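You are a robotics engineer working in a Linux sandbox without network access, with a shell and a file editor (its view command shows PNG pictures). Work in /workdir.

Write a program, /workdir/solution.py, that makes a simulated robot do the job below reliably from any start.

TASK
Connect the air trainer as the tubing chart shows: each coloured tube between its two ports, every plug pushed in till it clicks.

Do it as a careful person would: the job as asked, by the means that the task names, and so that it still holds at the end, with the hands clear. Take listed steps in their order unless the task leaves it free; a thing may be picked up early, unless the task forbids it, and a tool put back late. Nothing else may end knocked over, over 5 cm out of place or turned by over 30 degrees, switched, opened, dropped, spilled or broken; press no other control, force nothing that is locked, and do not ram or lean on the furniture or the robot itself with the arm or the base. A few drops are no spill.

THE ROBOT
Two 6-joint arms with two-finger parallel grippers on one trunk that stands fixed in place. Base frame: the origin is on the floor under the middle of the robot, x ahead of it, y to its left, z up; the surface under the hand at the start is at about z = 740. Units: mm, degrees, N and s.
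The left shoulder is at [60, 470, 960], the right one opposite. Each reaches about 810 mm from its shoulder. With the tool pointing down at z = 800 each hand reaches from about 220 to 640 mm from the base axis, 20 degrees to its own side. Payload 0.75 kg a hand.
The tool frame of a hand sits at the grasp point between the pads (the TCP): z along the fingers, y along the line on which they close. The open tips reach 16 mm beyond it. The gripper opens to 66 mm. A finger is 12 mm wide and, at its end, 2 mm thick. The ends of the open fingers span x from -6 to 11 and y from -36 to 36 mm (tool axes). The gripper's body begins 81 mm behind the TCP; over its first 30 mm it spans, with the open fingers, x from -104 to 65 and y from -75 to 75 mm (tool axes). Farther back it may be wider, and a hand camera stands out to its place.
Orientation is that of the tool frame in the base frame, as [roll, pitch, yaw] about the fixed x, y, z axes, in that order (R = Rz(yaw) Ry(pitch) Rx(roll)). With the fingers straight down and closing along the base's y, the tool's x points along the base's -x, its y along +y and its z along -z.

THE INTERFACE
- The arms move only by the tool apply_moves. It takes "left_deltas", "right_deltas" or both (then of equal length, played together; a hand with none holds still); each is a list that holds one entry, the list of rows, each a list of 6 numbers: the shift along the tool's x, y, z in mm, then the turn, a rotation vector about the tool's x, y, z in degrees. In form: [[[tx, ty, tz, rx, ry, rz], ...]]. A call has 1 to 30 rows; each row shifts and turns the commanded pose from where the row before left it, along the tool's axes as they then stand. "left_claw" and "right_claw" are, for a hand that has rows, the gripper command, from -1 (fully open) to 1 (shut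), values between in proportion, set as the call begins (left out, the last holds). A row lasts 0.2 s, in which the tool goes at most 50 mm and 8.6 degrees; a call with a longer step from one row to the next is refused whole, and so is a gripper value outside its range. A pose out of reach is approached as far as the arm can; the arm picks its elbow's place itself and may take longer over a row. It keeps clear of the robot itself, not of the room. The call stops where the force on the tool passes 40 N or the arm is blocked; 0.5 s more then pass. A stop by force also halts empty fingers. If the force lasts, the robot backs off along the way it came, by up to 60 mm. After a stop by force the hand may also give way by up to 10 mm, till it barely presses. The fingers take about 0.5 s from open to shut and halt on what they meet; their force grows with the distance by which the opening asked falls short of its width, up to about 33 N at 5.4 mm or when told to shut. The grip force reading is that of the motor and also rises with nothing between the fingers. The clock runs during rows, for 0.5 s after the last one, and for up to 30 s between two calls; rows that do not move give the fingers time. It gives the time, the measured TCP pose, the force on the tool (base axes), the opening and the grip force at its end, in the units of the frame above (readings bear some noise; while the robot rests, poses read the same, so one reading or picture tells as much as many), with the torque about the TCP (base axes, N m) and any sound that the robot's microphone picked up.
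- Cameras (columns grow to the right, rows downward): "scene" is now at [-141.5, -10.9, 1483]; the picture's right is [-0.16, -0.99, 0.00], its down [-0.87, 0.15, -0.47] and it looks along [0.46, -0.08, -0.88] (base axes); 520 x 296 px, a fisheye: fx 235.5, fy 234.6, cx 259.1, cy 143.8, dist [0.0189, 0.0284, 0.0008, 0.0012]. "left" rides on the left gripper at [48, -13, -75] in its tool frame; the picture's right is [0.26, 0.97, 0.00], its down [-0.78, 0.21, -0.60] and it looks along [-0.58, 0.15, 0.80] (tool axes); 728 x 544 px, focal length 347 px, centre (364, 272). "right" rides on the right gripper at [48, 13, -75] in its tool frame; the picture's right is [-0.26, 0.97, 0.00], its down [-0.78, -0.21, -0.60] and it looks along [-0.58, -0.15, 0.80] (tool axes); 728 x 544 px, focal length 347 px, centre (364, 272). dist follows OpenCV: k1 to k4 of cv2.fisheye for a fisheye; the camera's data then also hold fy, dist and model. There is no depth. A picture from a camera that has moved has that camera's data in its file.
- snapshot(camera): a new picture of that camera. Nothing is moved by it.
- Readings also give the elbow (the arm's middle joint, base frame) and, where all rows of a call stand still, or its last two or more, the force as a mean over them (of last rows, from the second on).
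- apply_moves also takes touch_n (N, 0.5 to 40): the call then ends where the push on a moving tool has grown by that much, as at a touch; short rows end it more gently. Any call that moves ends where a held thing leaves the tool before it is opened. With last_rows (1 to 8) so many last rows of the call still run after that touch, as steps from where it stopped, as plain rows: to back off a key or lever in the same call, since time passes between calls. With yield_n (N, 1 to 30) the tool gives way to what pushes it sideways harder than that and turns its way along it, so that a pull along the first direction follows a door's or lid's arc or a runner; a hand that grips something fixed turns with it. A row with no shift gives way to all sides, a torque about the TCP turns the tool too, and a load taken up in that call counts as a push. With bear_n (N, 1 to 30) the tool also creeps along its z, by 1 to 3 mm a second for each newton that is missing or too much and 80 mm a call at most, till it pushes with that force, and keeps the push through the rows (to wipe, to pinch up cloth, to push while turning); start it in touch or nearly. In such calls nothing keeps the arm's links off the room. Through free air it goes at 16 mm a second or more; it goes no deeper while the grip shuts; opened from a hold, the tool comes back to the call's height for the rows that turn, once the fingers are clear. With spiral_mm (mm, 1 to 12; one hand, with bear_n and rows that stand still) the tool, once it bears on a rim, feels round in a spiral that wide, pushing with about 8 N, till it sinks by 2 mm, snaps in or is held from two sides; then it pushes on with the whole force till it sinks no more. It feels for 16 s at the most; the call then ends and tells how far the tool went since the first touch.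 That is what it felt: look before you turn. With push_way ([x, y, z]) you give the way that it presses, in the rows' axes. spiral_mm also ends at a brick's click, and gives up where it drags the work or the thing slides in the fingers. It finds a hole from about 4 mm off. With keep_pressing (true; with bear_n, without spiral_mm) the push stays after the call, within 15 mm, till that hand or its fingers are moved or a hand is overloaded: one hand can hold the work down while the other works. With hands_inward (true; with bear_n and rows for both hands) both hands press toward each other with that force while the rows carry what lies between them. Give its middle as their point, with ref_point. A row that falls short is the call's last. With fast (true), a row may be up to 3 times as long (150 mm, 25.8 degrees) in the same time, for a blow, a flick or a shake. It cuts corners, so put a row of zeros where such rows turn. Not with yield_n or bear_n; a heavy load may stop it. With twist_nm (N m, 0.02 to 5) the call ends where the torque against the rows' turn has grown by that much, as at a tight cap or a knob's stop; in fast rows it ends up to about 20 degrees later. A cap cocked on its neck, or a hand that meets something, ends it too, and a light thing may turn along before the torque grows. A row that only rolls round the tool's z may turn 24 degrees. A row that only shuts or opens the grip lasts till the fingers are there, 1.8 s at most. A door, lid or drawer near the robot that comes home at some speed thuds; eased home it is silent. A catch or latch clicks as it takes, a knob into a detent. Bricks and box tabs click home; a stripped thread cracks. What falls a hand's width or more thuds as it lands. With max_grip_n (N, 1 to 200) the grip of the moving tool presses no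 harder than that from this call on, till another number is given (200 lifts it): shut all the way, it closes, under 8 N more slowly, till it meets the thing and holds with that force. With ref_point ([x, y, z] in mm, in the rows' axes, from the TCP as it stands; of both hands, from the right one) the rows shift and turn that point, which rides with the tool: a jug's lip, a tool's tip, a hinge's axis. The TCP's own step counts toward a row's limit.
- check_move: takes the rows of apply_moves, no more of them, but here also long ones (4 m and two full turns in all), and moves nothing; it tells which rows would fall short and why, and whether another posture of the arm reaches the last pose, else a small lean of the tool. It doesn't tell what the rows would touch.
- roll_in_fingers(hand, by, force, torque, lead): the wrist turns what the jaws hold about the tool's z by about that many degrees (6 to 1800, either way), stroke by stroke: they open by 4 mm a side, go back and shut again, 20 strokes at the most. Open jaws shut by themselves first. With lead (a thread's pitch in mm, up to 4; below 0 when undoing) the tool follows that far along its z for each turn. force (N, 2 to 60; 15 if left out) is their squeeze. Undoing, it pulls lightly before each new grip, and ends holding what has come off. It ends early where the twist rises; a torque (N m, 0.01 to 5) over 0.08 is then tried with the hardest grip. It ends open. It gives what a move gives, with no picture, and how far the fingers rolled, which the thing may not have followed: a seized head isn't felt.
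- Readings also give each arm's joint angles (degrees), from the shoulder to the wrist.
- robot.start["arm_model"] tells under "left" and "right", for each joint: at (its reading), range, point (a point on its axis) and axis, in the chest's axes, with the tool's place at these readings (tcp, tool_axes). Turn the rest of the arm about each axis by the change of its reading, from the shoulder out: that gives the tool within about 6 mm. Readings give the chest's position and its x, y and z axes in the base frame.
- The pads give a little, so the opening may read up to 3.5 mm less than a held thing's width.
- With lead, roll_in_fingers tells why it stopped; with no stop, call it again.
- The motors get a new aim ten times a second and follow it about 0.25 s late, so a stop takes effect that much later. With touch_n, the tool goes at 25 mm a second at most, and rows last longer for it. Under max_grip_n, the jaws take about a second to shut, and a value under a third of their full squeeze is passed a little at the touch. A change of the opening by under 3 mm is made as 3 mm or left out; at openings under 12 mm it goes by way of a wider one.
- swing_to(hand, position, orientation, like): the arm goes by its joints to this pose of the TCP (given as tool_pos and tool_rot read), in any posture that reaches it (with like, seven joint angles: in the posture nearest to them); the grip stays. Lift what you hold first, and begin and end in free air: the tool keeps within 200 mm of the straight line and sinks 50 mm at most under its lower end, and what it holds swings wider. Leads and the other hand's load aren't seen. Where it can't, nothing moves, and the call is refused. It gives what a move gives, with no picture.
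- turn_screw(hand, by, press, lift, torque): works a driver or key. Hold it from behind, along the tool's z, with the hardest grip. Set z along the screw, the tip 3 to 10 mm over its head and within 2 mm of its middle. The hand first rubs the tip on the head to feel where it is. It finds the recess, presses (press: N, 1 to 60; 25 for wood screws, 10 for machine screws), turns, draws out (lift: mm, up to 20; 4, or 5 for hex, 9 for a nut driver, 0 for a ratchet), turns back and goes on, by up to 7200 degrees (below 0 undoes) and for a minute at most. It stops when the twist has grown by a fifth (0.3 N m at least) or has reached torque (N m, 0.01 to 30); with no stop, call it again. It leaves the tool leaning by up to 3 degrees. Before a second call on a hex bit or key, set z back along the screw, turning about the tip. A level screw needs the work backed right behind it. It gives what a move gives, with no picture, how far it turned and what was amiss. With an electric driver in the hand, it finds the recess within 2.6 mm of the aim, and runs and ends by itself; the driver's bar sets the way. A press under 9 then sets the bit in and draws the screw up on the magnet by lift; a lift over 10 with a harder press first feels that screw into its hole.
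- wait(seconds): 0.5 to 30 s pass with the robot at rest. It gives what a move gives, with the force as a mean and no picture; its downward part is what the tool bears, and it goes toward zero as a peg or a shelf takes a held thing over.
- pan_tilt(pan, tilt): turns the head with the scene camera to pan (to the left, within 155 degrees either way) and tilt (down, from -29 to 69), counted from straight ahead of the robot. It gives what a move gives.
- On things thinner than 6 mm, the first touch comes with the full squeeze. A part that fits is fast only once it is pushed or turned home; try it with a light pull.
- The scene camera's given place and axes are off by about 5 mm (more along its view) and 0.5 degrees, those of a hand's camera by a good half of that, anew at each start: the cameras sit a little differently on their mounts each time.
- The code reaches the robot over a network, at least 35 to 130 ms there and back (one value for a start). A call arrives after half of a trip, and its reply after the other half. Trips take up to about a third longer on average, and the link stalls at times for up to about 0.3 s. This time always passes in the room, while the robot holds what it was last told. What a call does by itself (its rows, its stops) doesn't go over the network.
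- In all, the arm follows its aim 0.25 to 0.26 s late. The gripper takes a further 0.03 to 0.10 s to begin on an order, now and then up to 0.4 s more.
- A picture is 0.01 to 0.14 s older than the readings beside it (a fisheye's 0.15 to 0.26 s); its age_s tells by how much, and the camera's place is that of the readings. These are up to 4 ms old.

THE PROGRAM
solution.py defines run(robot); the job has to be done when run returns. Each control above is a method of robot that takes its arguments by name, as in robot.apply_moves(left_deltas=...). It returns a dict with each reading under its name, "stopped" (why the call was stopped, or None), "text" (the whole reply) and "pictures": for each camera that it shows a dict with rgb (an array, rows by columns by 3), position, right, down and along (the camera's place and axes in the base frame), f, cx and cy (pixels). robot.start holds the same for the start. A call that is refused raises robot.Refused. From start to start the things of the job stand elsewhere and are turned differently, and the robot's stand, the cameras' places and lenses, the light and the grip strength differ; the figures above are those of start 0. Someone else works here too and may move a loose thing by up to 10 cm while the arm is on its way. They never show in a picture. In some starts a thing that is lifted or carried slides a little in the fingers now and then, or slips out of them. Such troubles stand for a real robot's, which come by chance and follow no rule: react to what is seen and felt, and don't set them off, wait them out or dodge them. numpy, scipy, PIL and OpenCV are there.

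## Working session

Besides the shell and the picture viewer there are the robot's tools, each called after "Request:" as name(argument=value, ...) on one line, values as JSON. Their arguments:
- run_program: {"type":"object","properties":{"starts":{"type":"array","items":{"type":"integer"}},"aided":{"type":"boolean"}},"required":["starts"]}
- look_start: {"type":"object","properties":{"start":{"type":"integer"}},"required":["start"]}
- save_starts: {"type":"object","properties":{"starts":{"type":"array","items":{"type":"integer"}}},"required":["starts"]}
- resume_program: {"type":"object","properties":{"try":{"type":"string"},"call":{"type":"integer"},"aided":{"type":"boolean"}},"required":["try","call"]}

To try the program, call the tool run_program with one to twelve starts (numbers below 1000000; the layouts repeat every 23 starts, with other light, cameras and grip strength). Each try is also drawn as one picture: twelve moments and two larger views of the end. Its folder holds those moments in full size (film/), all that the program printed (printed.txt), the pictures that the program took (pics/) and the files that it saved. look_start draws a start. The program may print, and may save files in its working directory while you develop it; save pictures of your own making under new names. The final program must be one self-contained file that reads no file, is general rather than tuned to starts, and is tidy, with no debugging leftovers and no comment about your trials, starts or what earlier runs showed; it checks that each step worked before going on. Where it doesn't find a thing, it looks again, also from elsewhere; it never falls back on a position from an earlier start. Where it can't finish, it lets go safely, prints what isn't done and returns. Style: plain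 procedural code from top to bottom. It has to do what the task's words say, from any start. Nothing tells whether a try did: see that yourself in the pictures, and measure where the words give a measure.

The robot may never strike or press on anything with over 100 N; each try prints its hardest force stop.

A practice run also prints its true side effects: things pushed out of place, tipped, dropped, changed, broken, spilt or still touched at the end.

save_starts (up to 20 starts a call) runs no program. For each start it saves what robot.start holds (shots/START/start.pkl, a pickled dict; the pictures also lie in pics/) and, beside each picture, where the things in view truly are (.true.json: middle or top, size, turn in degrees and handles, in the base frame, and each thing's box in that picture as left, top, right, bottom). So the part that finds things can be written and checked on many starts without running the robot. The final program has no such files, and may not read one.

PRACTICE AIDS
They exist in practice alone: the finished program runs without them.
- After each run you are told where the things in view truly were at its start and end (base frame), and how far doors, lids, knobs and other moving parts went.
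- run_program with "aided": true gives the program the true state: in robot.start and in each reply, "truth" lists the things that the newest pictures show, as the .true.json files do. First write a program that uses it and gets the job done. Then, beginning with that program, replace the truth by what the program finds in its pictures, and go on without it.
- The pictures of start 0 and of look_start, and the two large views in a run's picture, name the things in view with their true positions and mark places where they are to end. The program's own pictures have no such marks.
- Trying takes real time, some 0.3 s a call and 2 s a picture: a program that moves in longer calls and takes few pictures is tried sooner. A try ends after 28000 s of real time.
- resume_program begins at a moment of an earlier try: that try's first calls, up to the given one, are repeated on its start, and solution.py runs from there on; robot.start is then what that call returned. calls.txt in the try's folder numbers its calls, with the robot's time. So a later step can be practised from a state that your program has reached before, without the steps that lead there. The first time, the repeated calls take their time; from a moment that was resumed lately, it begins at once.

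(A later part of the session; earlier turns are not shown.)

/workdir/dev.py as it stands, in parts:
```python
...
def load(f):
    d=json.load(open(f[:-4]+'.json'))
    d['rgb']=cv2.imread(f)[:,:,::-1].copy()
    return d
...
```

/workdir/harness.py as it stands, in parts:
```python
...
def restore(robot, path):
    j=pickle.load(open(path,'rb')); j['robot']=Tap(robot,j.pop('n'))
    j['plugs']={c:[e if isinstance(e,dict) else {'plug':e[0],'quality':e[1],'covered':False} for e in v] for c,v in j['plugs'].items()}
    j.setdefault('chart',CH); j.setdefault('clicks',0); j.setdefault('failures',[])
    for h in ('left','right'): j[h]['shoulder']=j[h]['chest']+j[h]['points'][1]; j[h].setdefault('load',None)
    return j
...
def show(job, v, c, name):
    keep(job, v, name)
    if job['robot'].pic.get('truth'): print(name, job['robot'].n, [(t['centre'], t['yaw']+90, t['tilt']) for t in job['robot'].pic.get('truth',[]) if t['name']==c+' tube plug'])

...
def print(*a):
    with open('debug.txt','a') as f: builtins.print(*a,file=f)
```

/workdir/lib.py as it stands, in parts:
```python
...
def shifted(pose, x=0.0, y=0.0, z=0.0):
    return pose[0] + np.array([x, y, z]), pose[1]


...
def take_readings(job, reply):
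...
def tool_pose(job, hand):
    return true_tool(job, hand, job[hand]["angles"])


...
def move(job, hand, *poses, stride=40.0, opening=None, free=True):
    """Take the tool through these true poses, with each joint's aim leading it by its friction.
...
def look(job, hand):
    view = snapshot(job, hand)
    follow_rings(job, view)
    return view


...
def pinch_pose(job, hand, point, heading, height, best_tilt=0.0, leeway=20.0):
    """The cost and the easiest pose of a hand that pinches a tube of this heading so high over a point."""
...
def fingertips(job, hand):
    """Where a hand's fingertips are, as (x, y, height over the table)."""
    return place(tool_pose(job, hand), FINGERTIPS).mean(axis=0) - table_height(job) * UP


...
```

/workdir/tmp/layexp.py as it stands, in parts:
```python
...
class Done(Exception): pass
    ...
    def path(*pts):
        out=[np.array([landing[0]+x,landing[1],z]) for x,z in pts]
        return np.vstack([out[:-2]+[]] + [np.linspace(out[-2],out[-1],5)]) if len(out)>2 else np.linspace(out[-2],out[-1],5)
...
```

```bash
cd /workdir && cat src/d_see.py
```

```text
# ---------------------------------------------------------------- pictures

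def make_view(job, hand, picture):
    arm = job[hand]
    read = compose(read_camera(picture), invert(arm["read_mount"]))
    view = {"hand": hand, "rgb": np.asarray(picture["rgb"], np.float32), "opening": arm["opening"],
            "lens": (picture["f"], np.array([picture["cx"], picture["cy"]]) - 0.5), "layers": {},
            "angles": solve_joints(arm, read, arm["angles"])}
    view["grey"] = view["rgb"].mean(axis=2)
    view["camera"] = true_camera(job, job["errors"], view)[0]
    return view


def snapshot(job, hand):
    return make_view(job, hand, job["robot"].snapshot(camera=hand)["pictures"][hand])


def project(lens, camera, points):
    local = (points - camera[0]) @ camera[1]
    return local[..., :2] / np.maximum(local[..., 2:], 1.0) * lens[0] + lens[1]


def pixel_slope(lens, camera, points):
    """How the pixels of these points change as the camera is nudged: points by 2 by 6."""
    here = project(lens, camera, points)
    return np.stack([(project(lens, nudge(camera, step), points) - here) / 0.01 for step in 0.01 * np.eye(6)], -1)


def hit_plane(view, pixels, point, normal):
    """Where the rays through these pixels meet a plane, and their depths there."""
    flat = (np.asarray(pixels, float) - view["lens"][1]) / view["lens"][0]
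    rays = np.concatenate([flat, np.ones_like(flat[..., :1])], -1) @ view["camera"][1].T
    depth = (point - view["camera"][0]) @ normal / (rays @ normal + 1e-9)
    return view["camera"][0] + rays * depth[..., None], depth


def sample(image, pixels, outside=0.0):
    pixels = np.asarray(pixels, np.float32)
    return cv2.remap(image, pixels[..., 0], pixels[..., 1], cv2.INTER_LINEAR, borderValue=outside)


def plane_grid(across, up):
    """Points on the y-z plane, as rows by columns by 3."""
    return np.stack(np.broadcast_arrays(0.0, across[None], up[:, None]), -1)


def outline(pixels, spacing):
    """Spots along the hull of these corners: their weights for each corner, and the outward normals."""
    hull = cv2.convexHull(pixels.astype(np.float32), returnPoints=False)[:, 0]
    weights, normals = [], []
    for first, second in zip(hull, np.roll(hull, -1)):
        along = pixels[second] - pixels[first]
        length = np.hypot(*along)
        if length > 1.5:
            count = max(1, int(length / spacing))
            block = np.zeros((count, len(pixels)))
            block[:, second] = (np.arange(count) + 0.5) / count
            block[:, first] = 1 - block[:, second]
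            weights.append(block)
            normals += [[along[1] / length, -along[0] / length]] * count
    return (np.vstack(weights), np.array(normals)) if weights else (np.zeros((0, len(pixels))), np.zeros((0, 2)))


def in_hull(corners, pixels, margin):
    hull = cv2.convexHull(corners.astype(np.float32))
    return np.array([cv2.pointPolygonTest(hull, (float(u), float(v)), True) > -margin for u, v in pixels], bool)


# ---------------------------------------------------------------- the fingers

def finger_corners(opening, side, length=28.0):
    """The corners of the end of one finger, in the tool's frame."""
    corners = []
    for back in (0.0, length):
        inner = opening / 2 + 0.09 * back
        outer = inner + 1.7 + 0.35 * back
        corners += [(-1.9 - 0.35 * back, side * inner, 15.5 - back), (8.05 + 0.28 * back, side * inner, 15.5 - back),
                    (-1.9 - 0.175 * back, side * outer, 15.5 - back), (8.05 + 0.2 * back, side * outer, 15.5 - back)]
    return np.array(corners)


def measure_mount(job, hand, views):
    """Find where the camera sits on the hand, from the edges of the open fingers."""
    given = job[hand]["read_mount"]
    doubt = np.array([2.5, 2.5, 3.5, 0.1, 0.1, 0.1])
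    found = np.zeros(6)
    for reach in (24, 24, 16, 12, 8, 6, 4, 4):
        mount = nudge(given, found)
        matrix, pull = np.diag(doubt ** -2), -found / doubt ** 2
        offsets = np.arange(-reach, reach + 0.1, 0.25)
        for view, side in itertools.product(views, (1, -1)):
            image = cv2.GaussianBlur(view["grey"] if reach < 6 else 100 * np.log(view["grey"] + 25), (0, 0), 1.0)
            corners = finger_corners(view["opening"], side)
            weights, normals = outline(project(view["lens"], mount, corners), 4.0)
            real = weights[:, :4].any(axis=1)
            points, normals = weights[real] @ corners, normals[real]
            across = sample(image, project(view["lens"], mount, points)[:, None] + normals[:, None] * offsets[:, None])
            rise = across[:, 8:] - across[:, :-8]
            miss = offsets[4:-4][rise.argmax(axis=1)]
            weight = (rise.max(axis=1) > 15) / (1 + (4 * miss / reach) ** 2)
            slope = np.einsum("ni,nij->nj", normals, pixel_slope(view["lens"], mount, points))
            matrix += slope.T @ (slope * weight[:, None])
            pull += slope.T @ (weight * miss)
        found += np.linalg.solve(matrix, pull)
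    job[hand]["mount"] = nudge(given, found)


# ---------------------------------------------------------------- the ports, and the arms' errors

def trainer_pose(errors):
    """The trainer's frame: on the line of the ports, level with the button, with x into the ports."""
    return np.array([520.0, 150.0, TABLE_Z + PORT_HEIGHT]) + errors[:3], turn(0, 0, errors[3])


def port_points(errors):
    return place(trainer_pose(errors), np.outer(PORT_Y, [0, 1, 0]))


def ring_match(image, radius):
    """How much each pixel looks like the middle of a thin bright ring in a dark collar."""
    steps = np.arange(-int(1.8 * radius), int(1.8 * radius) + 1)
    distance = np.hypot(*np.meshgrid(steps, steps)) / radius
    collar = (distance < 1.75).astype(np.float32)
    ring = np.exp(-0.5 * ((distance - 1) / 0.14) ** 2)
    ring = (ring - np.average(ring, weights=collar)) * collar
    total, squares = cv2.filter2D(image, -1, collar), cv2.filter2D(image ** 2, -1, collar)
    spread = np.maximum(squares - total ** 2 / collar.sum(), 0) + 4 * collar.sum()
    return cv2.filter2D(image, -1, ring / np.linalg.norm(ring)) / np.sqrt(spread)


def find_rings(view, pose, half_width, half_height, scales, least=0.72):
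    """The pixels of the rings that show in a rectangle on the y-z plane of this pose."""
    grain = 0.4
    grid = plane_grid(np.arange(-half_width, half_width, grain), np.arange(-half_height, half_height, grain))
    flat = cv2.GaussianBlur(sample(view["grey"], project(view["lens"], view["camera"], place(pose, grid))), (0, 0), 0.8)
    match = np.max([ring_match(flat, scale * RING_RADIUS / grain) for scale in scales], axis=0)
    peaks = (match == ndimage.maximum_filter(match, 25)) & (match > least)
    pixels = []
    for row, column in np.argwhere(peaks[1:-1, 1:-1]):
        near = match[row:row + 3, column:column + 3]
        fine = [0.5 * (a - c) / min(a - 2 * b + c, -1e-6) for a, b, c in (near[1], near[:, 1])]
        spot = grid[row + 1, column + 1] + grain * np.r_[0, fine]
        pixels.append(project(view["lens"], view["camera"], place(pose, spot)))
    return np.array(pixels).reshape(-1, 2)


def predict_rings(job, errors, view, ports):
    """The pixels of these ports' rings, how they change with the errors, and their own scatter."""
    camera, camera_slope = true_camera(job, errors, view)
    points = port_points(errors)[ports]
    by_camera = pixel_slope(view["lens"], camera, points)
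    slope = by_camera @ camera_slope
    slope[..., :3] = -by_camera[..., :3]
    slope[..., 3] = -np.einsum("nij,nj->ni", by_camera[..., :3], np.cross(UP, points - trainer_pose(errors)[0])) * DEGREE
    slack = by_camera.reshape(-1, 6) * SLACK
    scatter = slack @ slack.T + 0.3 ** 2 * np.eye(len(slack))
    return project(view["lens"], camera, points), slope.reshape(len(slack), -1), scatter


def fit_errors(job, sightings, errors, rounds):
    """The errors that best explain the rings seen, their covariance and the misfit that is left."""
    for _ in range(rounds):
        matrix, pull, misfit = np.diag(DOUBT ** -2), -errors / DOUBT ** 2, np.sum((errors / DOUBT) ** 2)
        for sighting in sightings:
            pixels, slope, scatter = predict_rings(job, errors, sighting, sighting["ports"])
            miss = (sighting["pixels"] - pixels).ravel()
            weight = np.linalg.inv(scatter)
            size = miss @ weight @ miss
            if rounds == 1:
                weight /= max(1.0, size / (3 * len(miss)))
            matrix += slope.T @ weight @ slope
            pull += slope.T @ weight @ miss
            misfit += size
        errors = errors + np.linalg.solve(matrix, pull)
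    return errors, np.linalg.inv(matrix), misfit


def make_sighting(view, ports, pixels):
    return {"hand": view["hand"], "angles": view["angles"], "lens": view["lens"],
            "ports": np.array(ports), "pixels": np.array(pixels)}


def name_rings(job, view, pixels):
    """The longest match of the rings, taken from left to right, with the spacing of the ports."""
    trainer = trainer_pose(job["errors"])
    spots = (hit_plane(view, pixels, trainer[0], trainer[1][:, 0])[0] - trainer[0]) @ trainer[1]
    order = np.argsort(-spots[:, 1])
    pixels, spots = pixels[order], spots[order]
    matches = set()
    for rings in itertools.combinations(range(len(pixels)), 3):
        ends = spots[list(rings)]
        line = np.polyfit(ends[:, 1], ends[:, 2], 1)
        on_line = np.abs(np.polyval(line, spots[:, 1]) - spots[:, 2]) < 2
        if not on_line[list(rings)].all():
            continue
        for ports in itertools.combinations(range(len(PORTS)), 3):
            along = PORT_Y[list(ports)]
            gain, offset, bend = np.linalg.solve(np.c_[ends[:, 1], np.ones(3), -ends[:, 1] * along], along)
            if 0.6 < gain < 1.6 and abs(bend) < 1e-3:
                gaps = np.abs(((gain * spots[:, 1] + offset) / (1 + bend * spots[:, 1]))[:, None] - PORT_Y)
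                good = np.flatnonzero(on_line & (gaps.min(axis=1) < 1.5))
                matches.add((tuple(good), tuple(gaps.argmin(axis=1)[good])))
    for rings, ports in sorted(matches, key=lambda match: -len(match[0]))[:6]:
        if len(rings) >= 5:
            sighting = make_sighting(view, ports, pixels[list(rings)])
            sightings = job["sightings"] + [sighting]
            errors, spread, misfit = fit_errors(job, sightings, job["errors"], 6)
            if misfit < 40 + 5 * sum(len(each["ports"]) for each in sightings):
                job.update(errors=errors, spread=spread, sightings=sightings)
                return True
    return False


def find_trainer(job, view):
    """Look for the whole row of ports in a view, knowing only roughly where it stands."""
    middle, rotation = trainer_pose(job["errors"])
    window = np.array([middle[0], view["camera"][0][1], middle[2]]), rotation
    pixels = find_rings(view, window, 400, 90, (0.72, 0.85, 1.0, 1.17, 1.37), 0.68)
    return 5 <= len(pixels) <= 16 and name_rings(job, view, pixels)


def follow_rings(job, view):
    """Find the rings of the free ports near where they are expected and refine the errors by them."""
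    trainer, points = trainer_pose(job["errors"]), port_points(job["errors"])
    expected, slope, scatter = predict_rings(job, job["errors"], view, np.arange(len(PORTS)))
    scatter = scatter + slope @ job["spread"] @ slope.T
    found = {}
    for port, point in enumerate(points):
        ray = point - view["camera"][0]
        inside = np.all((expected[port] > 8) & (expected[port] < np.array(view["grey"].shape[::-1]) - 8))
        if inside and port not in job["filled"] and ray @ trainer[1][:, 0] > 0.45 * np.linalg.norm(ray):
            pixels = find_rings(view, (point, trainer[1]), 22, 22, (1.0,), 0.8)
            if len(pixels) == 1:
                found[port] = pixels[0]
    while found:
        ports = list(found)
        rows = np.ravel([(2 * port, 2 * port + 1) for port in ports])
        weight = np.linalg.inv(scatter[np.ix_(rows, rows)])
        surprise = weight @ (np.array(list(found.values())) - expected[ports]).ravel() / np.sqrt(np.diag(weight))
        if np.abs(surprise).max() < 6:
            job["sightings"].append(make_sighting(view, ports, list(found.values())))
            for _ in range(2):
                job["errors"], job["spread"], _ = fit_errors(job, job["sightings"], job["errors"], 1)
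            view["camera"] = true_camera(job, job["errors"], view)[0]
            break
        del found[ports[np.abs(surprise).argmax() // 2]]
    view["rings"] = found


def look(job, hand):
    view = snapshot(job, hand)
    follow_rings(job, view)
    return view


# ---------------------------------------------------------------- the chart

def chart_pose(job):
    """Roughly where the diagram of the chart is, which leans back behind the trainer; its x goes into the board."""
    return compose(trainer_pose(job["errors"]), (np.array([220.0, PORT_Y[[0, -1]].mean(), 155.0]), turn(0, 25, 0)))


def diagram_dots(job, view):
    """The dots of the chart from left to right, each as (column, row, hue of the line that runs down from it)."""
    grid = plane_grid(np.arange(400.0, -400, -1), np.arange(70.0, -90, -1))
    flat = 1 + sample(view["rgb"], project(view["lens"], view["camera"], place(chart_pose(job), grid)))
    discs = (cv2.getStructuringElement(cv2.MORPH_ELLIPSE, (size, size)) for size in (7, 17))
    without_strokes, without_dots = (cv2.morphologyEx(flat.mean(axis=2), cv2.MORPH_CLOSE, disc) for disc in discs)
    darkness = cv2.GaussianBlur(1 - without_strokes / without_dots, (0, 0), 2.0)
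    peaks = (darkness == ndimage.maximum_filter(darkness, 15)) & (darkness > 0.25)
    lines = cv2.blur(flat, (2, 9))
    ink = cv2.cvtColor(lines / ndimage.grey_closing(lines, (1, 13, 1)), cv2.COLOR_RGB2HSV)
    dots = []
    for column, row in np.argwhere(peaks[:-15, 3:].T):
        hue, saturation, _ = max(ink[row + 15, column:column + 7], key=lambda pixel: pixel[1])
        if saturation > 0.25:
            dots.append((column, row, wrap(hue - 120) + 120))
    return dots


def read_diagram(job, view):
    """The colour of each port, from a row of dots whose hues fall into clear pairs. None if there is no such row."""
    dots, rainbow = diagram_dots(job, view), sorted(2 * COLOURS, key=HUES.get)
    for (left, left_row, _), (right, right_row, _) in itertools.combinations(dots, 2):
        hues = np.array([hue for column, row, hue in dots if left <= column <= right
                         and abs(row - np.interp(column, (left, right), (left_row, right_row))) < 4])
        if len(hues) == len(PORTS):
            gaps, chart = np.diff(np.sort(hues)), [rainbow[rank] for rank in hues.argsort().argsort()]
            if gaps[1::2].min() > gaps[::2].max() and np.abs(hues - [HUES[each][1] for each in chart]).max() < 30:
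                return chart
    return None


def ports_of(job, colour):
    return [port for port, each in enumerate(job["chart"]) if each == colour]


def open_ports(job, colour):
    return [port for port in ports_of(job, colour) if port not in job["filled"]]


def side_of_port(job, port):
    return 1 if port == ports_of(job, job["chart"][port])[0] else -1


# ---------------------------------------------------------------- the plugs

def octagons(*sections):
    """The corners of eight-sided sections of a plug, each given as (x, radius across the flats)."""
    angles = (22.5 + 45 * np.arange(8)) * DEGREE
    return np.vstack([np.c_[np.full(8, x), np.cos(angles), np.sin(angles)] * [1, 1.082 * radius, 1.082 * radius]
                      for x, radius in sections])


BODY = octagons((-BODY_END, 6.5), (1 - BODY_END, PLUG_RADIUS), (BODY_END - 1, PLUG_RADIUS), (BODY_END, 6.5))
FERRULE = octagons((-BODY_END, 4.6), (FERRULE_END, 3.2), (FERRULE_END - 8, 3.0))
NIPPLE = octagons((BODY_END, 3.0), (NIPPLE_END, 3.0))

# Points of a lying plug with weights: its colour shows on the body and the tube, and not round the body.
PATTERN = np.array([(x, y, z, weight / len(xs) / len(ys)) for xs, ys, z, weight in (
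    ((-10, -5, 0, 5, 10), (-5, 0, 5), 0, 1.0), ((-24, -28, -32), (0,), -1.5, 0.5), ((-10, 0, 10), (-10, 10), 0, -0.3),
    ((19, 24), (-5, 0, 5), 0, -0.3), ((-18,), (-6, 6), 0, -0.2)) for x in xs for y in ys])


def colour_layers(view, colour):
    """Where a view shows this colour, how strongly, and the same mask blurred."""
    if "hsv" not in view:
        rgb = cv2.GaussianBlur(view["rgb"], (0, 0), 0.8) / 255
        some = rgb[::4, ::4].reshape(-1, 3)
        cast = some[(np.ptp(some, axis=1) < 0.25 * some.max(axis=1)) & (some.max(axis=1) < 0.95)].mean(axis=0)
        view["hsv"] = cv2.cvtColor(rgb * cast.mean() / cast, cv2.COLOR_RGB2HSV)
    if colour not in view["layers"]:
        low, middle, high = HUES[colour]
        hue, saturation, value = cv2.split(view["hsv"])
        tinted = ((hue - low) % 360 <= high - low) & (value > 0.12)
        mask = tinted & (saturation > 0.36)
        beside = cv2.dilate(mask.astype(np.uint8), np.ones((31, 31), np.uint8)) > 0
        mask |= tinted & beside & (saturation > 0.2) & (saturation * value > 0.07)
        strength = view["rgb"] @ np.cos((middle - np.array([0, 120, 240])) * DEGREE).astype(np.float32)
        mask = mask.astype(np.float32)
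        view["layers"][colour] = mask, strength, cv2.GaussianBlur(mask, (0, 0), 2.5)
    return view["layers"][colour]


def colour_share(view, colour, points):
    """How well each of these points lies in the middle of something of this colour."""
    return sample(colour_layers(view, colour)[2], project(view["lens"], view["camera"], points))


def colour_edges(view, colour, pixels, normals, reach):
    """How far outwards from each pixel the colour ends; NaN where it doesn't end within reach."""
    offsets = np.arange(-reach - 3.5, reach + 3.6, 0.5)
    lines = pixels[:, None] + normals[:, None] * offsets[:, None]
    mask, strength = (sample(layer, lines, np.nan) for layer in colour_layers(view, colour)[:2])
    ends = (mask[:, 7:-8] >= 0.5) & (mask[:, 8:-7] < 0.5)
    nearest = np.where(ends, np.abs(offsets[7:-8]), np.inf).argmin(axis=1) + 7
    near = np.take_along_axis(strength, nearest[:, None] + np.arange(-7, 8), axis=1)
    inner, outer = near[:, :4].mean(axis=1), near[:, -3:].mean(axis=1)
    share = np.clip((near[:, 2:-2] - outer[:, None]) / np.maximum(inner - outer, 1)[:, None], -0.2, 1.2)
    edge = offsets[nearest - 5] - 0.25 + 0.5 * share.sum(axis=1)
    return np.where(ends.any(axis=1) & (inner - outer > 10), edge, np.nan)


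def visible_outline(job, view, plug, held):
    """The points of a plug's outline that neither its metal ends nor the fingers hide, with normals."""
    lens, camera, mount = view["lens"], view["camera"], job[view["hand"]]["mount"]
    weights, normals = outline(project(lens, camera, place(plug, BODY)), 2.5)
    points = weights @ BODY
    pixels = project(lens, camera, place(plug, points))
    hidden = np.any((pixels < 5) | (pixels > np.array(view["grey"].shape[::-1]) - 5), axis=1)
    ahead = (camera[0] - plug[0]) @ plug[1][:, 0]
    if abs(ahead) > BODY_END:
        hidden |= in_hull(project(lens, camera, place(plug, NIPPLE if ahead > 0 else FERRULE)), pixels, 1.0)
    for side in [np.sign(mount[0][1])] if held else (1, -1):
        hidden |= in_hull(project(lens, mount, finger_corners(view["opening"], side, 60.0)), pixels, 2.0)
    return points[~hidden], normals[~hidden], 1 - hidden.mean() if len(hidden) else 0.0


def fit_plug(job, view, colour, guess, doubt, reaches=(8, 6, 4, 3, 3), held=False):
    """Fit a plug's outline to a view; doubt is in the plug's own axes.

    Returns its pose, the share of its visible outline that matches, and the share that is visible."""
    found, doubt = np.zeros(6), np.array(doubt, float)
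    for reach in reaches:
        plug = compose(guess, (found[:3], turn(*found[3:])))
        points, normals, visible = visible_outline(job, view, plug, held)
        if len(points) < 8:
            return plug, 0.0, visible
        camera = compose(invert(guess), view["camera"])
        pixels = project(view["lens"], view["camera"], place(plug, points))
        miss = np.nan_to_num(colour_edges(view, colour, pixels, normals, reach), nan=1e3)
        moved = [project(view["lens"], camera, place((step[:3], turn(*step[3:])), points))
                 for step in found + 0.01 * np.eye(6)]
        slope = np.einsum("ni,jni->nj", normals, (np.array(moved) - pixels) / 0.01)
        weight = (miss < 100) / (1 + (3.5 * miss / reach) ** 2) * (3 / reach) ** 2
        found += np.linalg.solve(slope.T @ (slope * weight[:, None]) + np.diag(doubt ** -2),
                                 slope.T @ (weight * miss) - found / doubt ** 2)
    return compose(guess, (found[:3], turn(*found[3:]))), np.mean(np.abs(miss) < 1.3), visible


def overlap(view, colour, plug):
    """The share of a plug's silhouette that shows this colour."""
    corners = project(view["lens"], view["camera"], place(plug, BODY))
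    hull = cv2.convexHull(np.round(corners).astype(np.int32))
    left, top, width, height = cv2.boundingRect(hull)
    if max(width, height) > 400:
        return 0.0
    shape = cv2.fillConvexPoly(np.zeros((height, width), np.uint8), hull - (left, top), 1)
    pixels = np.argwhere(shape)[:, ::-1] + (left, top)
    return sample(colour_layers(view, colour)[0], pixels[None, ::1 + len(pixels) // 2000]).mean()


def tube_behind(view, colour, plug):
    """How well a view shows the colour broken by a plug's ferrule and going on behind it as the tube."""
    grid = np.stack(np.broadcast_arrays(FERRULE_END - np.arange(-7.0, 12.0)[:, None], np.arange(-3.0, 3.1)[None], 1.0), -1)
    shown = sample(colour_layers(view, colour)[0], project(view["lens"], view["camera"], place(plug, grid)))
    return shown[9:].max(axis=1).mean() * (shown[:9, 2:5].mean(axis=1).min() < 0.5)


def table_height(job):
    return trainer_pose(job["errors"])[0][2] - PORT_HEIGHT


def at_port(job, port, depth, roll):
    """A plug's pose on a port's axis, with its tip so deep in the port."""
    rotation = trainer_pose(job["errors"])[1]
    return port_points(job["errors"])[port] + rotation[:, 0] * (depth - NIPPLE_END), rotation @ turn(roll, 0, 0)


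def seated_plugs(job, colour):
    return [at_port(job, port, SEATED, 0) for port in ports_of(job, colour) if port in job["filled"]]


def plug_seeds(job, view, colour):
    """Points at a lying plug's height, in the open, where a view shows this colour as thick as a plug's body."""
    thickness = cv2.distanceTransform(colour_layers(view, colour)[0].astype(np.uint8), cv2.DIST_L2, 5)
    pixels = np.argwhere(thickness > 3)[:, ::-1]
    points, depth = hit_plane(view, pixels, UP * (table_height(job) + PLUG_RADIUS), UP)
    radius = thickness[pixels[:, 1], pixels[:, 0]] * depth / view["lens"][0] / PLUG_RADIUS
    x, y, _ = place(invert(trainer_pose(job["errors"])), points).T
    good = (radius > 0.62) & (radius < 2.2) & (x < np.where((PORT_Y[-1] - 130 < y) & (y < PORT_Y[0] + 50), 0, 150))
    good &= (points[:, 0] > 150) & (np.abs(points[:, 1]) < 720)
    good &= np.linalg.norm(points - view["camera"][0], axis=1) < 480
    for point, _ in seated_plugs(job, colour):
        apart = np.linalg.norm(pixels - project(view["lens"], view["camera"], point), axis=1)
        good &= apart > 15 * view["lens"][0] / np.linalg.norm(point - view["camera"][0])
    return np.unique(np.round(points[good] / [1.5, 1.5, 0.1]), axis=0) * [1.5, 1.5, 0.1]


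def find_plugs(job, view, colour):
    """The loose plugs of one colour in a view, each as (pose, how well it is seen)."""
    seeds = plug_seeds(job, view, colour)
    if len(seeds) == 0:
        return []
    turns = [turn(0, 0, heading) for heading in range(0, 360, 10)]
    fits = np.stack([colour_share(view, colour, seeds[:, None] + PATTERN[:, :3] @ each.T) @ PATTERN[:, 3]
                     for each in turns], axis=1)
    plugs = []
    for _ in range(6):
        seed, heading = np.unravel_index(fits.argmax(), fits.shape)
        if fits[seed, heading] < 0.55:
            break
        fits[np.linalg.norm(seeds - seeds[seed], axis=1) < PLUGS_APART] = 0
        plug = fit_plug(job, view, colour, (seeds[seed], turns[heading]), (6, 6, 3, 5, 6, 20))[0]
        back = plug[0], plug[1] @ turn(0, 0, 180)
        behind = [tube_behind(view, colour, pose) for pose in (plug, back)]
        plug, match, visible = fit_plug(job, view, colour, (plug, back)[int(behind[1] > behind[0])],
                                        (6, 6, 3, 5, 6, 20), (3, 3))
        apart = all(np.linalg.norm(plug[0] - other[0]) > PLUGS_APART for other, _ in plugs)
        if apart and match > 0.5 and visible > 0.4 and overlap(view, colour, plug) > 0.55:
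            plugs.append((plug, match * visible * (0.3 + abs(behind[0] - behind[1]))))
    return plugs


# ---------------------------------------------------------------- the tubes

def trace_tube(job, view, colour, plug, height, length):
    """Poses 4 mm apart along a plug's tube, taken to lie at this height, as far as it shows or till a seated plug."""
    points = [place(plug, [FERRULE_END, 0, 0])] + [each[0] for each in seated_plugs(job, colour)]
    start, *ends = hit_plane(view, project(view["lens"], view["camera"], np.array(points)), UP * (table_height(job) + height), UP)[0]
    kinks, bends = (each.ravel() for each in np.meshgrid(np.arange(-20.0, 21, 4), np.arange(-6.0, 7)))
    path = [(start, turn(0, 0, heading_of(plug) + 180))]
    while 4 * len(path) <= length and all(np.linalg.norm(path[-1][0] - end) > 16 for end in ends):
        headings = heading_of(path[-1]) + kinks[:, None] + bends[:, None] * np.arange(24)
        steps = 2 * np.stack([np.cos(headings * DEGREE), np.sin(headings * DEGREE), 0 * headings], -1)
        arcs = path[-1][0] + steps.cumsum(axis=1)
        shares = colour_share(view, colour, arcs)
        fits = np.maximum(shares[:, :12].mean(axis=1), shares.mean(axis=1))
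        best = np.argmax(fits - (kinks / 80) ** 2 - (bends / 25) ** 2)
        if fits[best] < 0.25:
            break
        path.append((arcs[best, 1], turn(0, 0, headings[best, 1])))
    return path


def locate_stretch(job, views, colour, stretch):
    """Where two close views show a traced stretch of tube: its shift sideways and its height over the table."""
    middle, rotation = stretch[len(stretch) // 2]
    aside, height = np.meshgrid(np.arange(-28, 28.1, 0.5), np.arange(-15.0, 70, 2))
    shifts = np.outer(aside, rotation[:, 1]) + np.outer(table_height(job) + height - middle[2], UP)
    points = shifts[:, None] + [spot[0] for spot in stretch]
    fits = np.min([colour_share(view, colour, points).mean(axis=1) for view in views], axis=0).reshape(aside.shape)
    best = np.argmax(ndimage.gaussian_filter(fits, (1.5, 4)) - (aside / 60) ** 2 - np.abs(height - TUBE_RADIUS) / 800)
    return (aside.flat[best] * rotation[:, 1], height.flat[best]) if fits.flat[best] > 0.35 else None


def other_tubes(view, colour, points):
    """Whether a view shows a tube of another colour at each of these points."""
    pixels = project(view["lens"], view["camera"], points).reshape(1, -1, 2)
    covered = sum(sample(colour_layers(view, other)[0], pixels) for other in COLOURS if other != colour)
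    return covered.reshape(points.shape[:-1]) > 0.5


def cover(view, colour, plug):
    """The share of a plug's body that lies under other tubes, which the fingers would catch along with it."""
    top = [(x, y, 3) for x in range(-13, 14) for y in (-5, -2.5, 0, 2.5, 5)]
    return other_tubes(view, colour, place(plug, top)).mean()


def under_own_tube(view, colour, plug):
    """Whether the other end of a plug's own tube lies over its nipple or across its body."""
    nipple = colour_share(view, colour, place(plug, [[(x, 0, 2) for x in range(20, 28)]]))
    sides = colour_share(view, colour, place(plug, [[(x, y, 0) for x in range(-20, 31)] for y in (-13, 13)]))
    return nipple.max() > 0.8 or sides.max(axis=1).min() > 0.8


def crossings(view, colour, path):
    """The steps of a traced tube at which it goes in under another tube."""
    covered = other_tubes(view, colour, np.array([point for point, _ in path]))
    return np.flatnonzero(np.diff(covered.astype(int), prepend=0) > 0)


def clutter(view, colour, point, depth, width):
    """The share of the table round a point that a view shows covered by tubes of other colours."""
    across = np.stack(np.meshgrid(np.linspace(-1.6, 1.6, 41), np.linspace(-1.6, 1.6, 41), 0.0), -1)[:, :, 0]
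    covered = other_tubes(view, colour, point + across * [depth, width, 0])
    return np.average(covered, weights=np.exp(-np.sum(across ** 2, axis=-1)))
```

```bash
cd /workdir && cat src/e_survey.py; cat final.sh build.sh tmp/resume.sh; cat dev_solution.py; cat harness.py
```

```text
# ---------------------------------------------------------------- getting to know the place

def get_bearings(job):
    """Measure the cameras' mounts, find the trainer and learn the errors of both arms."""
    for hand in HANDS:
        side = side_of(hand)
        views = [make_view(job, hand, job["robot"].start["pictures"][hand])]
        for y in (380, 220):
            travel(job, hand, (np.array([370.0, side * y, 900.0]), tool_turn(0, -5)))
            views.append(snapshot(job, hand))
        measure_mount(job, hand, views)
        for x, y, z, tilt, heading in ((330, 130, 880, 45, 0), (380, 90, 860, 45, 0), (300, 60, 900, 50, -10),
                                       (350, 200, 880, 45, -15), (400, 150, 880, 40, -10)):
            travel(job, hand, (np.array([x, 30 + side * y, z], float), tool_turn(side * heading, tilt)), opening=0)
            if find_trainer(job, snapshot(job, hand)):
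                break
        else:
            raise RuntimeError("the trainer's ports aren't in sight")
        outer = port_points(job["errors"])[::side][0]
        for share, back, up, tilt, heading in ((0.0, 130, 70, 30, 0), (0.0, 90, 140, 5, -20), (0.4, 70, 50, 22, 10),
                                               (0.7, 150, 130, 10, 15), (0.9, 120, 60, 15, -15)):
            position = np.array([outer[0] - back, 40 * side + share * (outer[1] - 40 * side), outer[2] + up])
            for step in range(8):
                pose = position + step * np.array([-10, 10 * side, 0]), tool_turn(side * heading, tilt)
                if strain(job, hand, pose) < 6:
                    travel(job, hand, pose, opening=66)
                    look(job, hand)
                    break


def easiest_look(job, choices):
    """Look from the cheapest of these (cost, hand, pose). None if none of them can be reached."""
    cost, hand, pose = min(choices, key=lambda choice: choice[0])
    if cost == np.inf:
        return None
    travel(job, hand, pose, opening=20)
    return look(job, hand)


def read_chart(job):
    """Look at the tubing chart from one place after another till its whole diagram is read."""
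    for aside, distance in CHART_VIEWS:
        middle, choices = place(chart_pose(job), [0, aside, 0]), []
        for hand, heading, tilt in itertools.product(HANDS, (0, -15, 15, -30, 30), (40, 50, 60)):
            rotation = tool_turn(heading, tilt)
            pose = middle - rotation @ (distance * SIGHT + job[hand]["mount"][0]), rotation
            choices.append((strain(job, hand, pose) + abs(heading) / 10 + job[hand]["parked"], hand, pose))
        view = easiest_look(job, choices)
        view is not None and show(job, view, 'red', 'chart')  # DEBUG
        chart = None if view is None else read_diagram(job, view)
        print('CHART', aside, distance, chart)  # DEBUG
        if chart is not None:
            return chart
    raise RuntimeError("the tubing chart can't be read")


def overlook(job, point, height):
    """A picture of this spot on the table from about this height, by the hand that has it easiest."""
    choices = []
    for hand, heading, tilt, share in itertools.product(HANDS, (0, -30, 30), (-12, 0, 12, 24), (1.0, 0.8)):
        rotation = tool_turn(heading, tilt)
        sight = rotation @ SIGHT
        camera = np.r_[point[:2], table_height(job)] + sight / sight[2] * height * share
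        pose = camera - rotation @ job[hand]["mount"][0], rotation
        cost = strain(job, hand, pose) + abs(heading) / 20 + (tilt + 12) / 18 + 5 * (1 - share) + job[hand]["parked"]
        choices.append((cost, hand, pose))
    return easiest_look(job, choices)


def note_view(job, view):
    """Keep where a view shows loose plugs, unless they were seen better before."""
    for colour in COLOURS:
        for plug, quality in find_plugs(job, view, colour) if open_ports(job, colour) else ():
            noted = job["plugs"][colour]
            same = [np.linalg.norm(note["plug"][0] - plug[0]) < PLUGS_APART for note in noted]
            if all(quality > note["quality"] for note in itertools.compress(noted, same)):
                noted = [note for note, replaced in zip(noted, same) if not replaced]
                noted.append({"plug": level(plug), "quality": quality, "covered": cover(view, colour, level(plug)) > 0.1})
                job["plugs"][colour] = sorted(noted, key=lambda note: -note["quality"])


def find_loose(job, colour):
    """Look over the table, first where they were last, till the loose plugs of a tube are seen."""
    wanted, front = len(open_ports(job, colour)), trainer_pose(job["errors"])[0][0]
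    hints = job["hints"][colour] + [note["plug"][0] for note in job["plugs"][colour]]
    middle = hints[0] if hints else port_points(job["errors"])[ports_of(job, colour)].mean(axis=0)
    spots = [np.array([x, y, 0.0]) for x in np.arange(front - 70, 200, -110) for y in (-520, -320, -110, 110, 320, 520)]
    spots.sort(key=lambda spot: np.linalg.norm((spot - middle)[:2] * [1.5, 1]))
    job["plugs"][colour], job["hints"][colour], doubted = [], [], []
    for spot in hints[:3] + spots:
        height = 320.0
        while spot is not None:
            view = overlook(job, spot, height)
            if view is not None:
                note_view(job, view)
                show(job, view, colour, 'find')  # DEBUG
            unsure = [note["plug"][0] for note in job["plugs"][colour][:wanted] if note["quality"] < 0.6
                      and all(np.linalg.norm(note["plug"][0] - other) > 20 for other in doubted)]
            spot, height = unsure[0] if unsure else None, 230.0
            doubted += unsure[:1]
        if sum(note["quality"] > 0.3 for note in job["plugs"][colour]) >= wanted:
            break
    found = job["plugs"][colour][:wanted]
    job["covered"] += [note["plug"][0] for note in found if note["covered"]]
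    return [note["plug"] for note in found]


def new_job(robot):
    job = {"robot": robot, "errors": np.zeros(len(DOUBT)), "spread": np.diag(DOUBT ** 2), "sightings": [],
           "clicks": 0, "failures": [], "covered": [], "filled": set(), "unsure": set()}
    for notes in ("plugs", "hints", "tries"):
        job[notes] = {colour: [] for colour in COLOURS}
    for hand in HANDS:
        job[hand] = describe_arm(robot.start, hand)
    return job
#!/bin/bash
# Writes the self-contained program to final_solution.py
cd /workdir; cat src/[a-z]_*.py | grep -v '# DEBUG$' > final_solution.py; python3 -m py_compile final_solution.py && wc -l final_solution.py
#!/bin/bash
cd /workdir; cat src/[a-z]_*.py | sed 's/^from scipy import ndimage$/from scipy import ndimage\nfrom harness import *  # DEBUG/' > lib.py
#!/bin/bash
# resume.sh run call : make solution.py go on from a checkpoint
cat > /workdir/solution.py <<P
import sys, builtins, traceback
sys.path.insert(0, '/workdir')
import lib, harness
def run(robot):
    job = harness.restore(robot, '/workdir/runs/$1/c$2.pkl')
    job.setdefault('covered', [])
    try:
        ${3:-pass}
        lib.connect_all(job); lib.clear_hands(job)
    except Exception:
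        builtins.print(traceback.format_exc()[-900:])
    finally:
        harness.dump(job)
        builtins.print('FILLED', len(job['filled']), job['unsure'])
P
import sys, builtins, traceback
sys.path.insert(0, '/workdir')
import lib, harness
def run(robot):
    tap = harness.Tap(robot)
    try:
        lib.run(tap)
        robot.snapshot(camera='scene')
    except Exception:
        builtins.print(traceback.format_exc()[-900:])
    finally:
        harness.dump(tap.job)
        t = open('debug.txt').read()
        builtins.print('FILLED' if tap.job.get('chart')==harness.CH else 'WRONG CHART', len(tap.job['filled']), tap.job['unsure'] or '', {k: t.count(k) for k in ('FAILED stuck', 'FAILED missed', 'FAILED pinch', 'FAILED shift', '   shift', 'SNAG', 'LOST', 'NOT SEATED', 'NOT FOUND', 'Broke', 'pop', 'thud', 'back 0', 'COVERED', '   draw', 'SIDESTEP', 'RETAKE', 'CAUGHT', 'CHART') if k in t})
import pickle, time, os, numpy as np
np.set_printoptions(precision=1, suppress=True, linewidth=200)
CH='red green green yellow yellow red blue orange blue orange'.split()
class Tap:
    """Counts the calls and keeps the replies, for looking at a try afterwards."""
    def __init__(s, robot, n=0):
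        s.robot=robot; s.start=robot.start; s.Refused=robot.Refused; s.n=n; s.log=[]; s.truth={}; s.last=robot.start; s.t0=time.time()
    def __getattr__(s, name):
        f=getattr(s.robot,name)
        def call(**kw):
            r=f(**kw); s.n+=1
            s.log.append((s.n,name,kw,{k:v for k,v in r.items() if k!='pictures'}))
            if name=='snapshot': s.pic=r
            else: s.last=r
            if r.get('stopped') or r.get('heard'): print('  [call %d]'%s.n, (r.get('stopped') or '').split(';')[0][-60:], r.get('heard') or '')
            return r
        return call
def save(job, name):
    j={k:v for k,v in job.items() if k!='robot'}
    j['n']=job['robot'].n
    pickle.dump(j,open(name+'.pkl','wb')); print('checkpoint',name,'at call',j['n'])
def restore(robot, path):
    j=pickle.load(open(path,'rb')); j['robot']=Tap(robot,j.pop('n'))
    j['plugs']={c:[e if isinstance(e,dict) else {'plug':e[0],'quality':e[1],'covered':False} for e in v] for c,v in j['plugs'].items()}
    j.setdefault('chart',CH); j.setdefault('clicks',0); j.setdefault('failures',[])
    for h in ('left','right'): j[h]['shoulder']=j[h]['chest']+j[h]['points'][1]; j[h].setdefault('load',None)
    return j
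def keep(job, view, name):
    v={k:x for k,x in view.items() if k not in('layers','hsv','grey')}; v['rgb']=v['rgb'].astype(np.uint8)
    j={k:x for k,x in job.items() if k not in('robot','sightings','views')}
    os.makedirs('v',exist_ok=True); pickle.dump((j,v,job['robot'].pic.get('truth')),open('v/%04d_%s.pkl'%(job['robot'].n,name),'wb'))
def load_view(path):
    j,v,t=pickle.load(open(path,'rb')); v['rgb']=v['rgb'].astype(np.float32); v['grey']=v['rgb'].mean(2); v['layers']={}; j.setdefault('sightings',[]); j.setdefault('chart',CH); return j,v,t
def dump(job, name='log'):
    pickle.dump(job['robot'].log, open(name+'.pkl','wb'))
def show(job, v, c, name):
    keep(job, v, name)
    if job['robot'].pic.get('truth'): print(name, job['robot'].n, [(t['centre'], t['yaw']+90, t['tilt']) for t in job['robot'].pic.get('truth',[]) if t['name']==c+' tube plug'])

import builtins
def print(*a):
    with open('debug.txt','a') as f: builtins.print(*a,file=f)
```

```bash
cd /workdir && ls tmp/layexp*; cat tmp/layexp.py | head -60; python3 - <<'E'
import pickle, numpy as np
np.set_printoptions(precision=1, suppress=True, linewidth=200)
log=pickle.load(open('runs/059_start98/log.pkl','rb'))
for n,name,kw,r in log:
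    if 412<=n<=426:
        k=[x for x in kw if 'deltas' in x]
        print(n,name,[(x,len(kw[x][0])) for x in k], r.get('right_tool_pos'), r.get('right_tool_rot'), r.get('time'))
E
```

```text
tmp/layexp.py
tmp/layexp2.py
tmp/layexp3.py
import sys, builtins, traceback
sys.path.insert(0, '/workdir')
import lib, harness, numpy as np
from lib import *
class Done(Exception): pass
def variants(pinch, landing):
    h=pinch['hang']; r=0.92*h
    def path(*pts):
        out=[np.array([landing[0]+x,landing[1],z]) for x,z in pts]
        return np.vstack([out[:-2]+[]] + [np.linspace(out[-2],out[-1],5)]) if len(out)>2 else np.linspace(out[-2],out[-1],5)
    return VARS(path,h,r)
def go(robot, ckpt, colour, VARS_, reps):
    global VARS; VARS=VARS_
    job = harness.restore(robot, ckpt)
    cap={}
    lp=lib.laying_points
    def lp2(job,pinch,landing,port):
        cap['a']=(pinch,landing,port); return lp(job,pinch,landing,port)
    lib.laying_points=lp2
    hl=lib.haul
    def haul2(job,hand,poses):
        hl(job,hand,poses)
        pinch,landing,port=cap['a']
        top=lp(job,pinch,landing,port)[0]
        builtins.print('hang',pinch['hang'],'landing',landing.round(),[np.round(turn_vector(turn(0,0,-pinch['heading']-s*pinch['turned'])@t[1]@np.diag([-1.,1,-1]))[:2]) for s,t in [(0,pinch['tool'])]+[(1,t) for t in pinching_poses(job,pinch,[(p,1.0) for p in lp(job,pinch,landing,port)])]])
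        res={}
        for rep in range(reps):
            for name,pts in variants(pinch,landing).items():
                side=top+[-20,side_of(hand)*(50+7*rep),0]
                move(job,hand,*pinching_poses(job,pinch,[(side,1.0)]),stride=20.0)
                if rep: job['robot'].wait(seconds=0.5+0.2*rep)
                move(job,hand,*pinching_poses(job,pinch,[(top,1.0)]),stride=20.0)
                move(job,hand,*pinching_poses(job,pinch,[(p,1.0) for p in pts]),stride=12.0,free=False)
                tr=job['robot'].snapshot(camera='scene').get('truth',[])
                pl=[t for t in tr if t['name']==colour+' tube plug']
                if len(pl)<2:
                    for cam in (hand,HANDS[hand=='left']):
                        t2=job['robot'].snapshot(camera=cam).get('truth',[])
                        pl+=[t for t in t2 if t['name']==colour+' tube plug' and all(np.linalg.norm(np.array(t['centre'])-p['centre'])>8 for p in pl)]
                        if len(pl)==2: break
                tube=[t for t in tr if t['name']==colour+' link tube']
                res.setdefault(name,[]).append(([(int(t['centre'][0]),int(t['centre'][1]-landing[1]),int(t['yaw']+90)) for t in pl], int(min(c[0] for c in tube[0]['corners'])) if tube else None))
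                up=fingertips(job,hand)
                move(job,hand,*pinching_poses(job,pinch,[(up+[30,0,70],1.0),(top+[-80,0,-50],1.0),(top+[-30,0,0],1.0)]),stride=20.0)
        for k,v in res.items(): builtins.print(k,*v)
        raise Done
    lib.haul=haul2
    try: lib.advance(job,colour)
    except Done: pass
    except Exception: builtins.print(traceback.format_exc()[-900:])
412 apply_moves [('left_deltas', 1)] [402.7, -445.6, 999.7] [178.0, -3.1, -175.2] 473.4
413 apply_moves [('left_deltas', 3)] [402.7, -445.7, 999.8] [178.0, -3.1, -175.2] 474.6
414 apply_moves [('left_deltas', 3)] [402.7, -445.7, 999.9] [178.0, -3.1, -175.2] 475.8
415 apply_moves [('left_deltas', 3)] [402.6, -445.7, 999.9] [178.0, -3.1, -175.2] 476.9
416 apply_moves [('left_deltas', 3)] [402.5, -445.8, 999.9] [178.0, -3.1, -175.2] 478.1
417 apply_moves [('left_deltas', 3)] [402.5, -445.8, 999.9] [178.0, -3.1, -175.2] 479.3
418 apply_moves [('left_deltas', 3)] [402.4, -445.8, 1000.0] [178.0, -3.1, -175.3] 480.4
419 apply_moves [('left_deltas', 3)] [402.4, -445.9, 1000.0] [178.0, -3.1, -175.3] 481.6
420 apply_moves [('left_deltas', 3)] [402.3, -445.9, 1000.0] [178.0, -3.1, -175.3] 482.8
421 apply_moves [('left_deltas', 3)] [402.3, -445.9, 1000.1] [178.0, -3.1, -175.3] 483.9
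422 apply_moves [('left_deltas', 3)] [402.3, -446.0, 1000.1] [178.0, -3.1, -175.3] 485.1
423 apply_moves [('left_deltas', 29)] [402.2, -446.4, 1000.2] [178.0, -3.0, -175.3] 491.6
424 apply_moves [('left_deltas', 1)] [402.2, -446.4, 1000.2] [178.0, -3.0, -175.3] 493.0
425 apply_moves [('left_deltas', 5)] [402.2, -446.4, 1000.3] [178.0, -3.0, -175.3] 494.5
426 apply_moves [('left_deltas', 3)] [402.1, -446.5, 1000.3] [178.0, -3.0, -175.3] 495.7
```

```bash
cd /workdir && cat > solution.py <<'P'
import sys, builtins, traceback, pickle
sys.path.insert(0, '/workdir')
import lib, harness, numpy as np
from lib import *
def run(robot):
    job = harness.restore(robot, '/workdir/runs/059_start98/c392.pkl')
    job['robot'].n=423
    try:
        take_readings(job, robot.start)
        hand='left'
        job[hand]['aim']=job[hand]['angles']+job[hand]['drift']
        t=tool_pose(job,hand)
        builtins.print(t[0], t[1], fingertips(job,hand))
        for k in range(4):
            if k: move(job,hand,shifted(t,42*k,0,41*k),stride=12.0,free=False)
            show(job,look(job,hand),'blue','lay')
        for k in (4,5):
            move(job,hand,shifted(t,42*4,0,41*4+55*(k-4)),stride=12.0,free=False)
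        job['robot'].wait(seconds=8)
        for k in (4,3,2,1,0):
            move(job,hand,shifted(t,42*k,0,41*k),stride=12.0,free=False)
            if k<4: show(job,look(job,hand),'blue','lay')
    except Exception:
        builtins.print(traceback.format_exc()[-900:])
P
```

```text
(no output)
```

Request:
resume_program(try="059_start98", call=423)

```text
start 98: the program ran to its end; ended at 493 s after 3 calls; force stops 0; side effects: blue link is still touched; picture: runs/067_start98/film.png
truly, at the start (base frame, mm): red link tube middle [297.0, -66.0, 744.0]; red tube plug middle [381.0, 58.0, 748.0], turned -62.0 degrees; red tube plug middle [446.0, -73.0, 747.0], turned -66.0 degrees; green link tube middle [362.0, 51.0, 743.0]; green tube plug middle [424.0, 123.0, 747.0], turned -62.0 degrees; green tube plug middle [457.0, 63.0, 747.0], turned -62.0 degrees; yellow link tube middle [370.0, -334.0, 743.0]; yellow tube plug middle [461.0, -361.0, 747.0], turned -127.0 degrees; yellow tube plug middle [420.0, -415.0, 747.0], turned -127.0 degrees; blue link tube middle [382.0, 180.0, 743.0]; blue tube plug middle [437.0, 263.0, 747.0], turned -54.0 degrees; blue tube plug middle [477.0, 208.0, 747.0], turned -54.0 degrees; orange link tube middle [329.0, -142.0, 744.0]; orange tube plug middle [442.0, -138.0, 748.0], turned -104.0 degrees; orange tube plug middle [421.0, -202.0, 747.0], turned -105.0 degrees; start valve button middle [567.0, 63.0, 830.0], slid to -0.0 (shut 0.0, open 5.0)
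truly, at the end (base frame, mm): red link tube middle [402.0, 67.0, 757.0]; green link tube middle [423.0, 129.0, 765.0]; yellow link tube middle [422.0, -3.0, 770.0]; blue link tube middle [270.0, -125.0, 770.0]; blue tube plug middle [375.0, -212.0, 749.0], turned -107.0 degrees; orange link tube middle [412.0, -266.0, 761.0]; orange tube plug middle [509.0, -179.0, 780.0], turned -90.0 degrees
truly, parts that move: start valve button slides from 0 (shut) to 5 (open) mm: -0 at the start, -0 to -0 on the way, -0 at the end
[ 253.6 -114.   767.7] [[-0.1  1.  -0.2]
 [ 0.9  0.  -0.3]
 [-0.3 -0.2 -0.9]] [ 251.  -116.5   12.7]
Traceback (most recent call last):
  File "solution.py", line 15, in run
    if k: move(job,hand,shifted(t,42*k,0,41*k),stride=12.0,free=False)
          ~~~~^^^^^^^^^^^^^^^^^^^^^^^^^^^^^^^^^^^^^^^^^^^^^^^^^^^^^^^^
  File "/workdir/lib.py", line 310, in move
    last, angles = angles, joints_for(job, hand, pose)
                           ~~~~~~~~~~^^^^^^^^^^^^^^^^^
  File "/workdir/lib.py", line 209, in joints_for
    raise RuntimeError(f"the {hand} arm can't reach {np.round(pose[0])}")
RuntimeError: the left arm can't reach [ 338. -114.  850.]
```

```bash
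cd /workdir && cat > solution.py <<'P'
import sys, builtins, traceback, pickle
sys.path.insert(0, '/workdir')
import lib, harness, numpy as np
from lib import *
def run(robot):
    job = harness.restore(robot, '/workdir/runs/059_start98/c392.pkl')
    job['robot'].n=423
    try:
        take_readings(job, robot.start)
        hand='left'
        job[hand]['aim']=job[hand]['angles']+job[hand]['drift']
        f=fingertips(job,hand)
        def P(x,z): 
            return pinch_pose(job,hand,f+[x,0,0],-90,10+z,15,10)[1]
        for k in range(4):
            if k: move(job,hand,P(42*k,41*k),stride=12.0,free=False)
            show(job,look(job,hand),'blue','lay')
        for k in (4,5):
            move(job,hand,P(42*4,41*4+55*(k-4)),stride=12.0,free=False)
        job['robot'].wait(seconds=8)
        for k in (4,3,2,1,0):
            move(job,hand,P(42*k,41*k),stride=12.0,free=False)
            if k<4: show(job,look(job,hand),'blue','lay')
    except Exception:
        builtins.print(traceback.format_exc()[-900:])
P
```

```text
(no output)
```

Request:
resume_program(try="059_start98", call=423)

```text
start 98: the program ran to its end; ended at 518 s after 19 calls; force stops 0; side effects: blue link is still touched; picture: runs/068_start98/film.png
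truly, at the start (base frame, mm): red link tube middle [297.0, -66.0, 744.0]; red tube plug middle [381.0, 58.0, 748.0], turned -62.0 degrees; red tube plug middle [446.0, -73.0, 747.0], turned -66.0 degrees; green link tube middle [362.0, 51.0, 743.0]; green tube plug middle [424.0, 123.0, 747.0], turned -62.0 degrees; green tube plug middle [457.0, 63.0, 747.0], turned -62.0 degrees; yellow link tube middle [370.0, -334.0, 743.0]; yellow tube plug middle [461.0, -361.0, 747.0], turned -127.0 degrees; yellow tube plug middle [420.0, -415.0, 747.0], turned -127.0 degrees; blue link tube middle [382.0, 180.0, 743.0]; blue tube plug middle [437.0, 263.0, 747.0], turned -54.0 degrees; blue tube plug middle [477.0, 208.0, 747.0], turned -54.0 degrees; orange link tube middle [329.0, -142.0, 744.0]; orange tube plug middle [442.0, -138.0, 748.0], turned -104.0 degrees; orange tube plug middle [421.0, -202.0, 747.0], turned -105.0 degrees; start valve button middle [567.0, 63.0, 830.0], slid to -0.0 (shut 0.0, open 5.0)
truly, at the end (base frame, mm): red link tube middle [402.0, 67.0, 757.0]; blue link tube middle [308.0, -122.0, 750.0]; blue tube plug middle [375.0, -209.0, 748.0], turned -129.0 degrees; orange link tube middle [412.0, -265.0, 761.0]; orange tube plug middle [509.0, -179.0, 780.0], turned -90.0 degrees
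truly, parts that move: start valve button slides from 0 (shut) to 5 (open) mm: -0 at the start, -0 to -0 on the way, -0 at the end
```

```bash
cd /workdir && ls runs/068_start98/v; cat tmp/v3.py; python3 tmp/v3.py 068s98 4 0.6 lay
```

```text
0424_lay.pkl
0426_lay.pkl
0428_lay.pkl
0430_lay.pkl
0436_lay.pkl
0438_lay.pkl
0440_lay.pkl
0442_lay.pkl
import sys; sys.path.insert(0,'/workdir')
from lib import *; from harness import *; from mont import mont
import glob
# v3.py run cols scale n n n : upright montage of kept views
d=glob.glob('runs/%s/v'%sys.argv[1].replace('s','_start'))[0]
ims=[]
for a in sys.argv[4:]:
    fs=sorted(glob.glob(d+'/*.pkl'))
    fs=[f for f in fs if int(f.split('/')[-1][:4])>=int(a)][:1] if a.isdigit() else [f for f in fs if a in f.split('/')[-1]]
    for f in fs:
        j,v,t=load_view(f); im=v['rgb'].astype(np.uint8)[:,:,::-1].copy()
        cv2.putText(im,f.split('/')[-1][:-4]+' '+v['hand'],(5,30),0,1.0,(0,255,255),2); ims.append(im)
mont(ims,'tmp/m.png',int(sys.argv[2]),float(sys.argv[3]))
```

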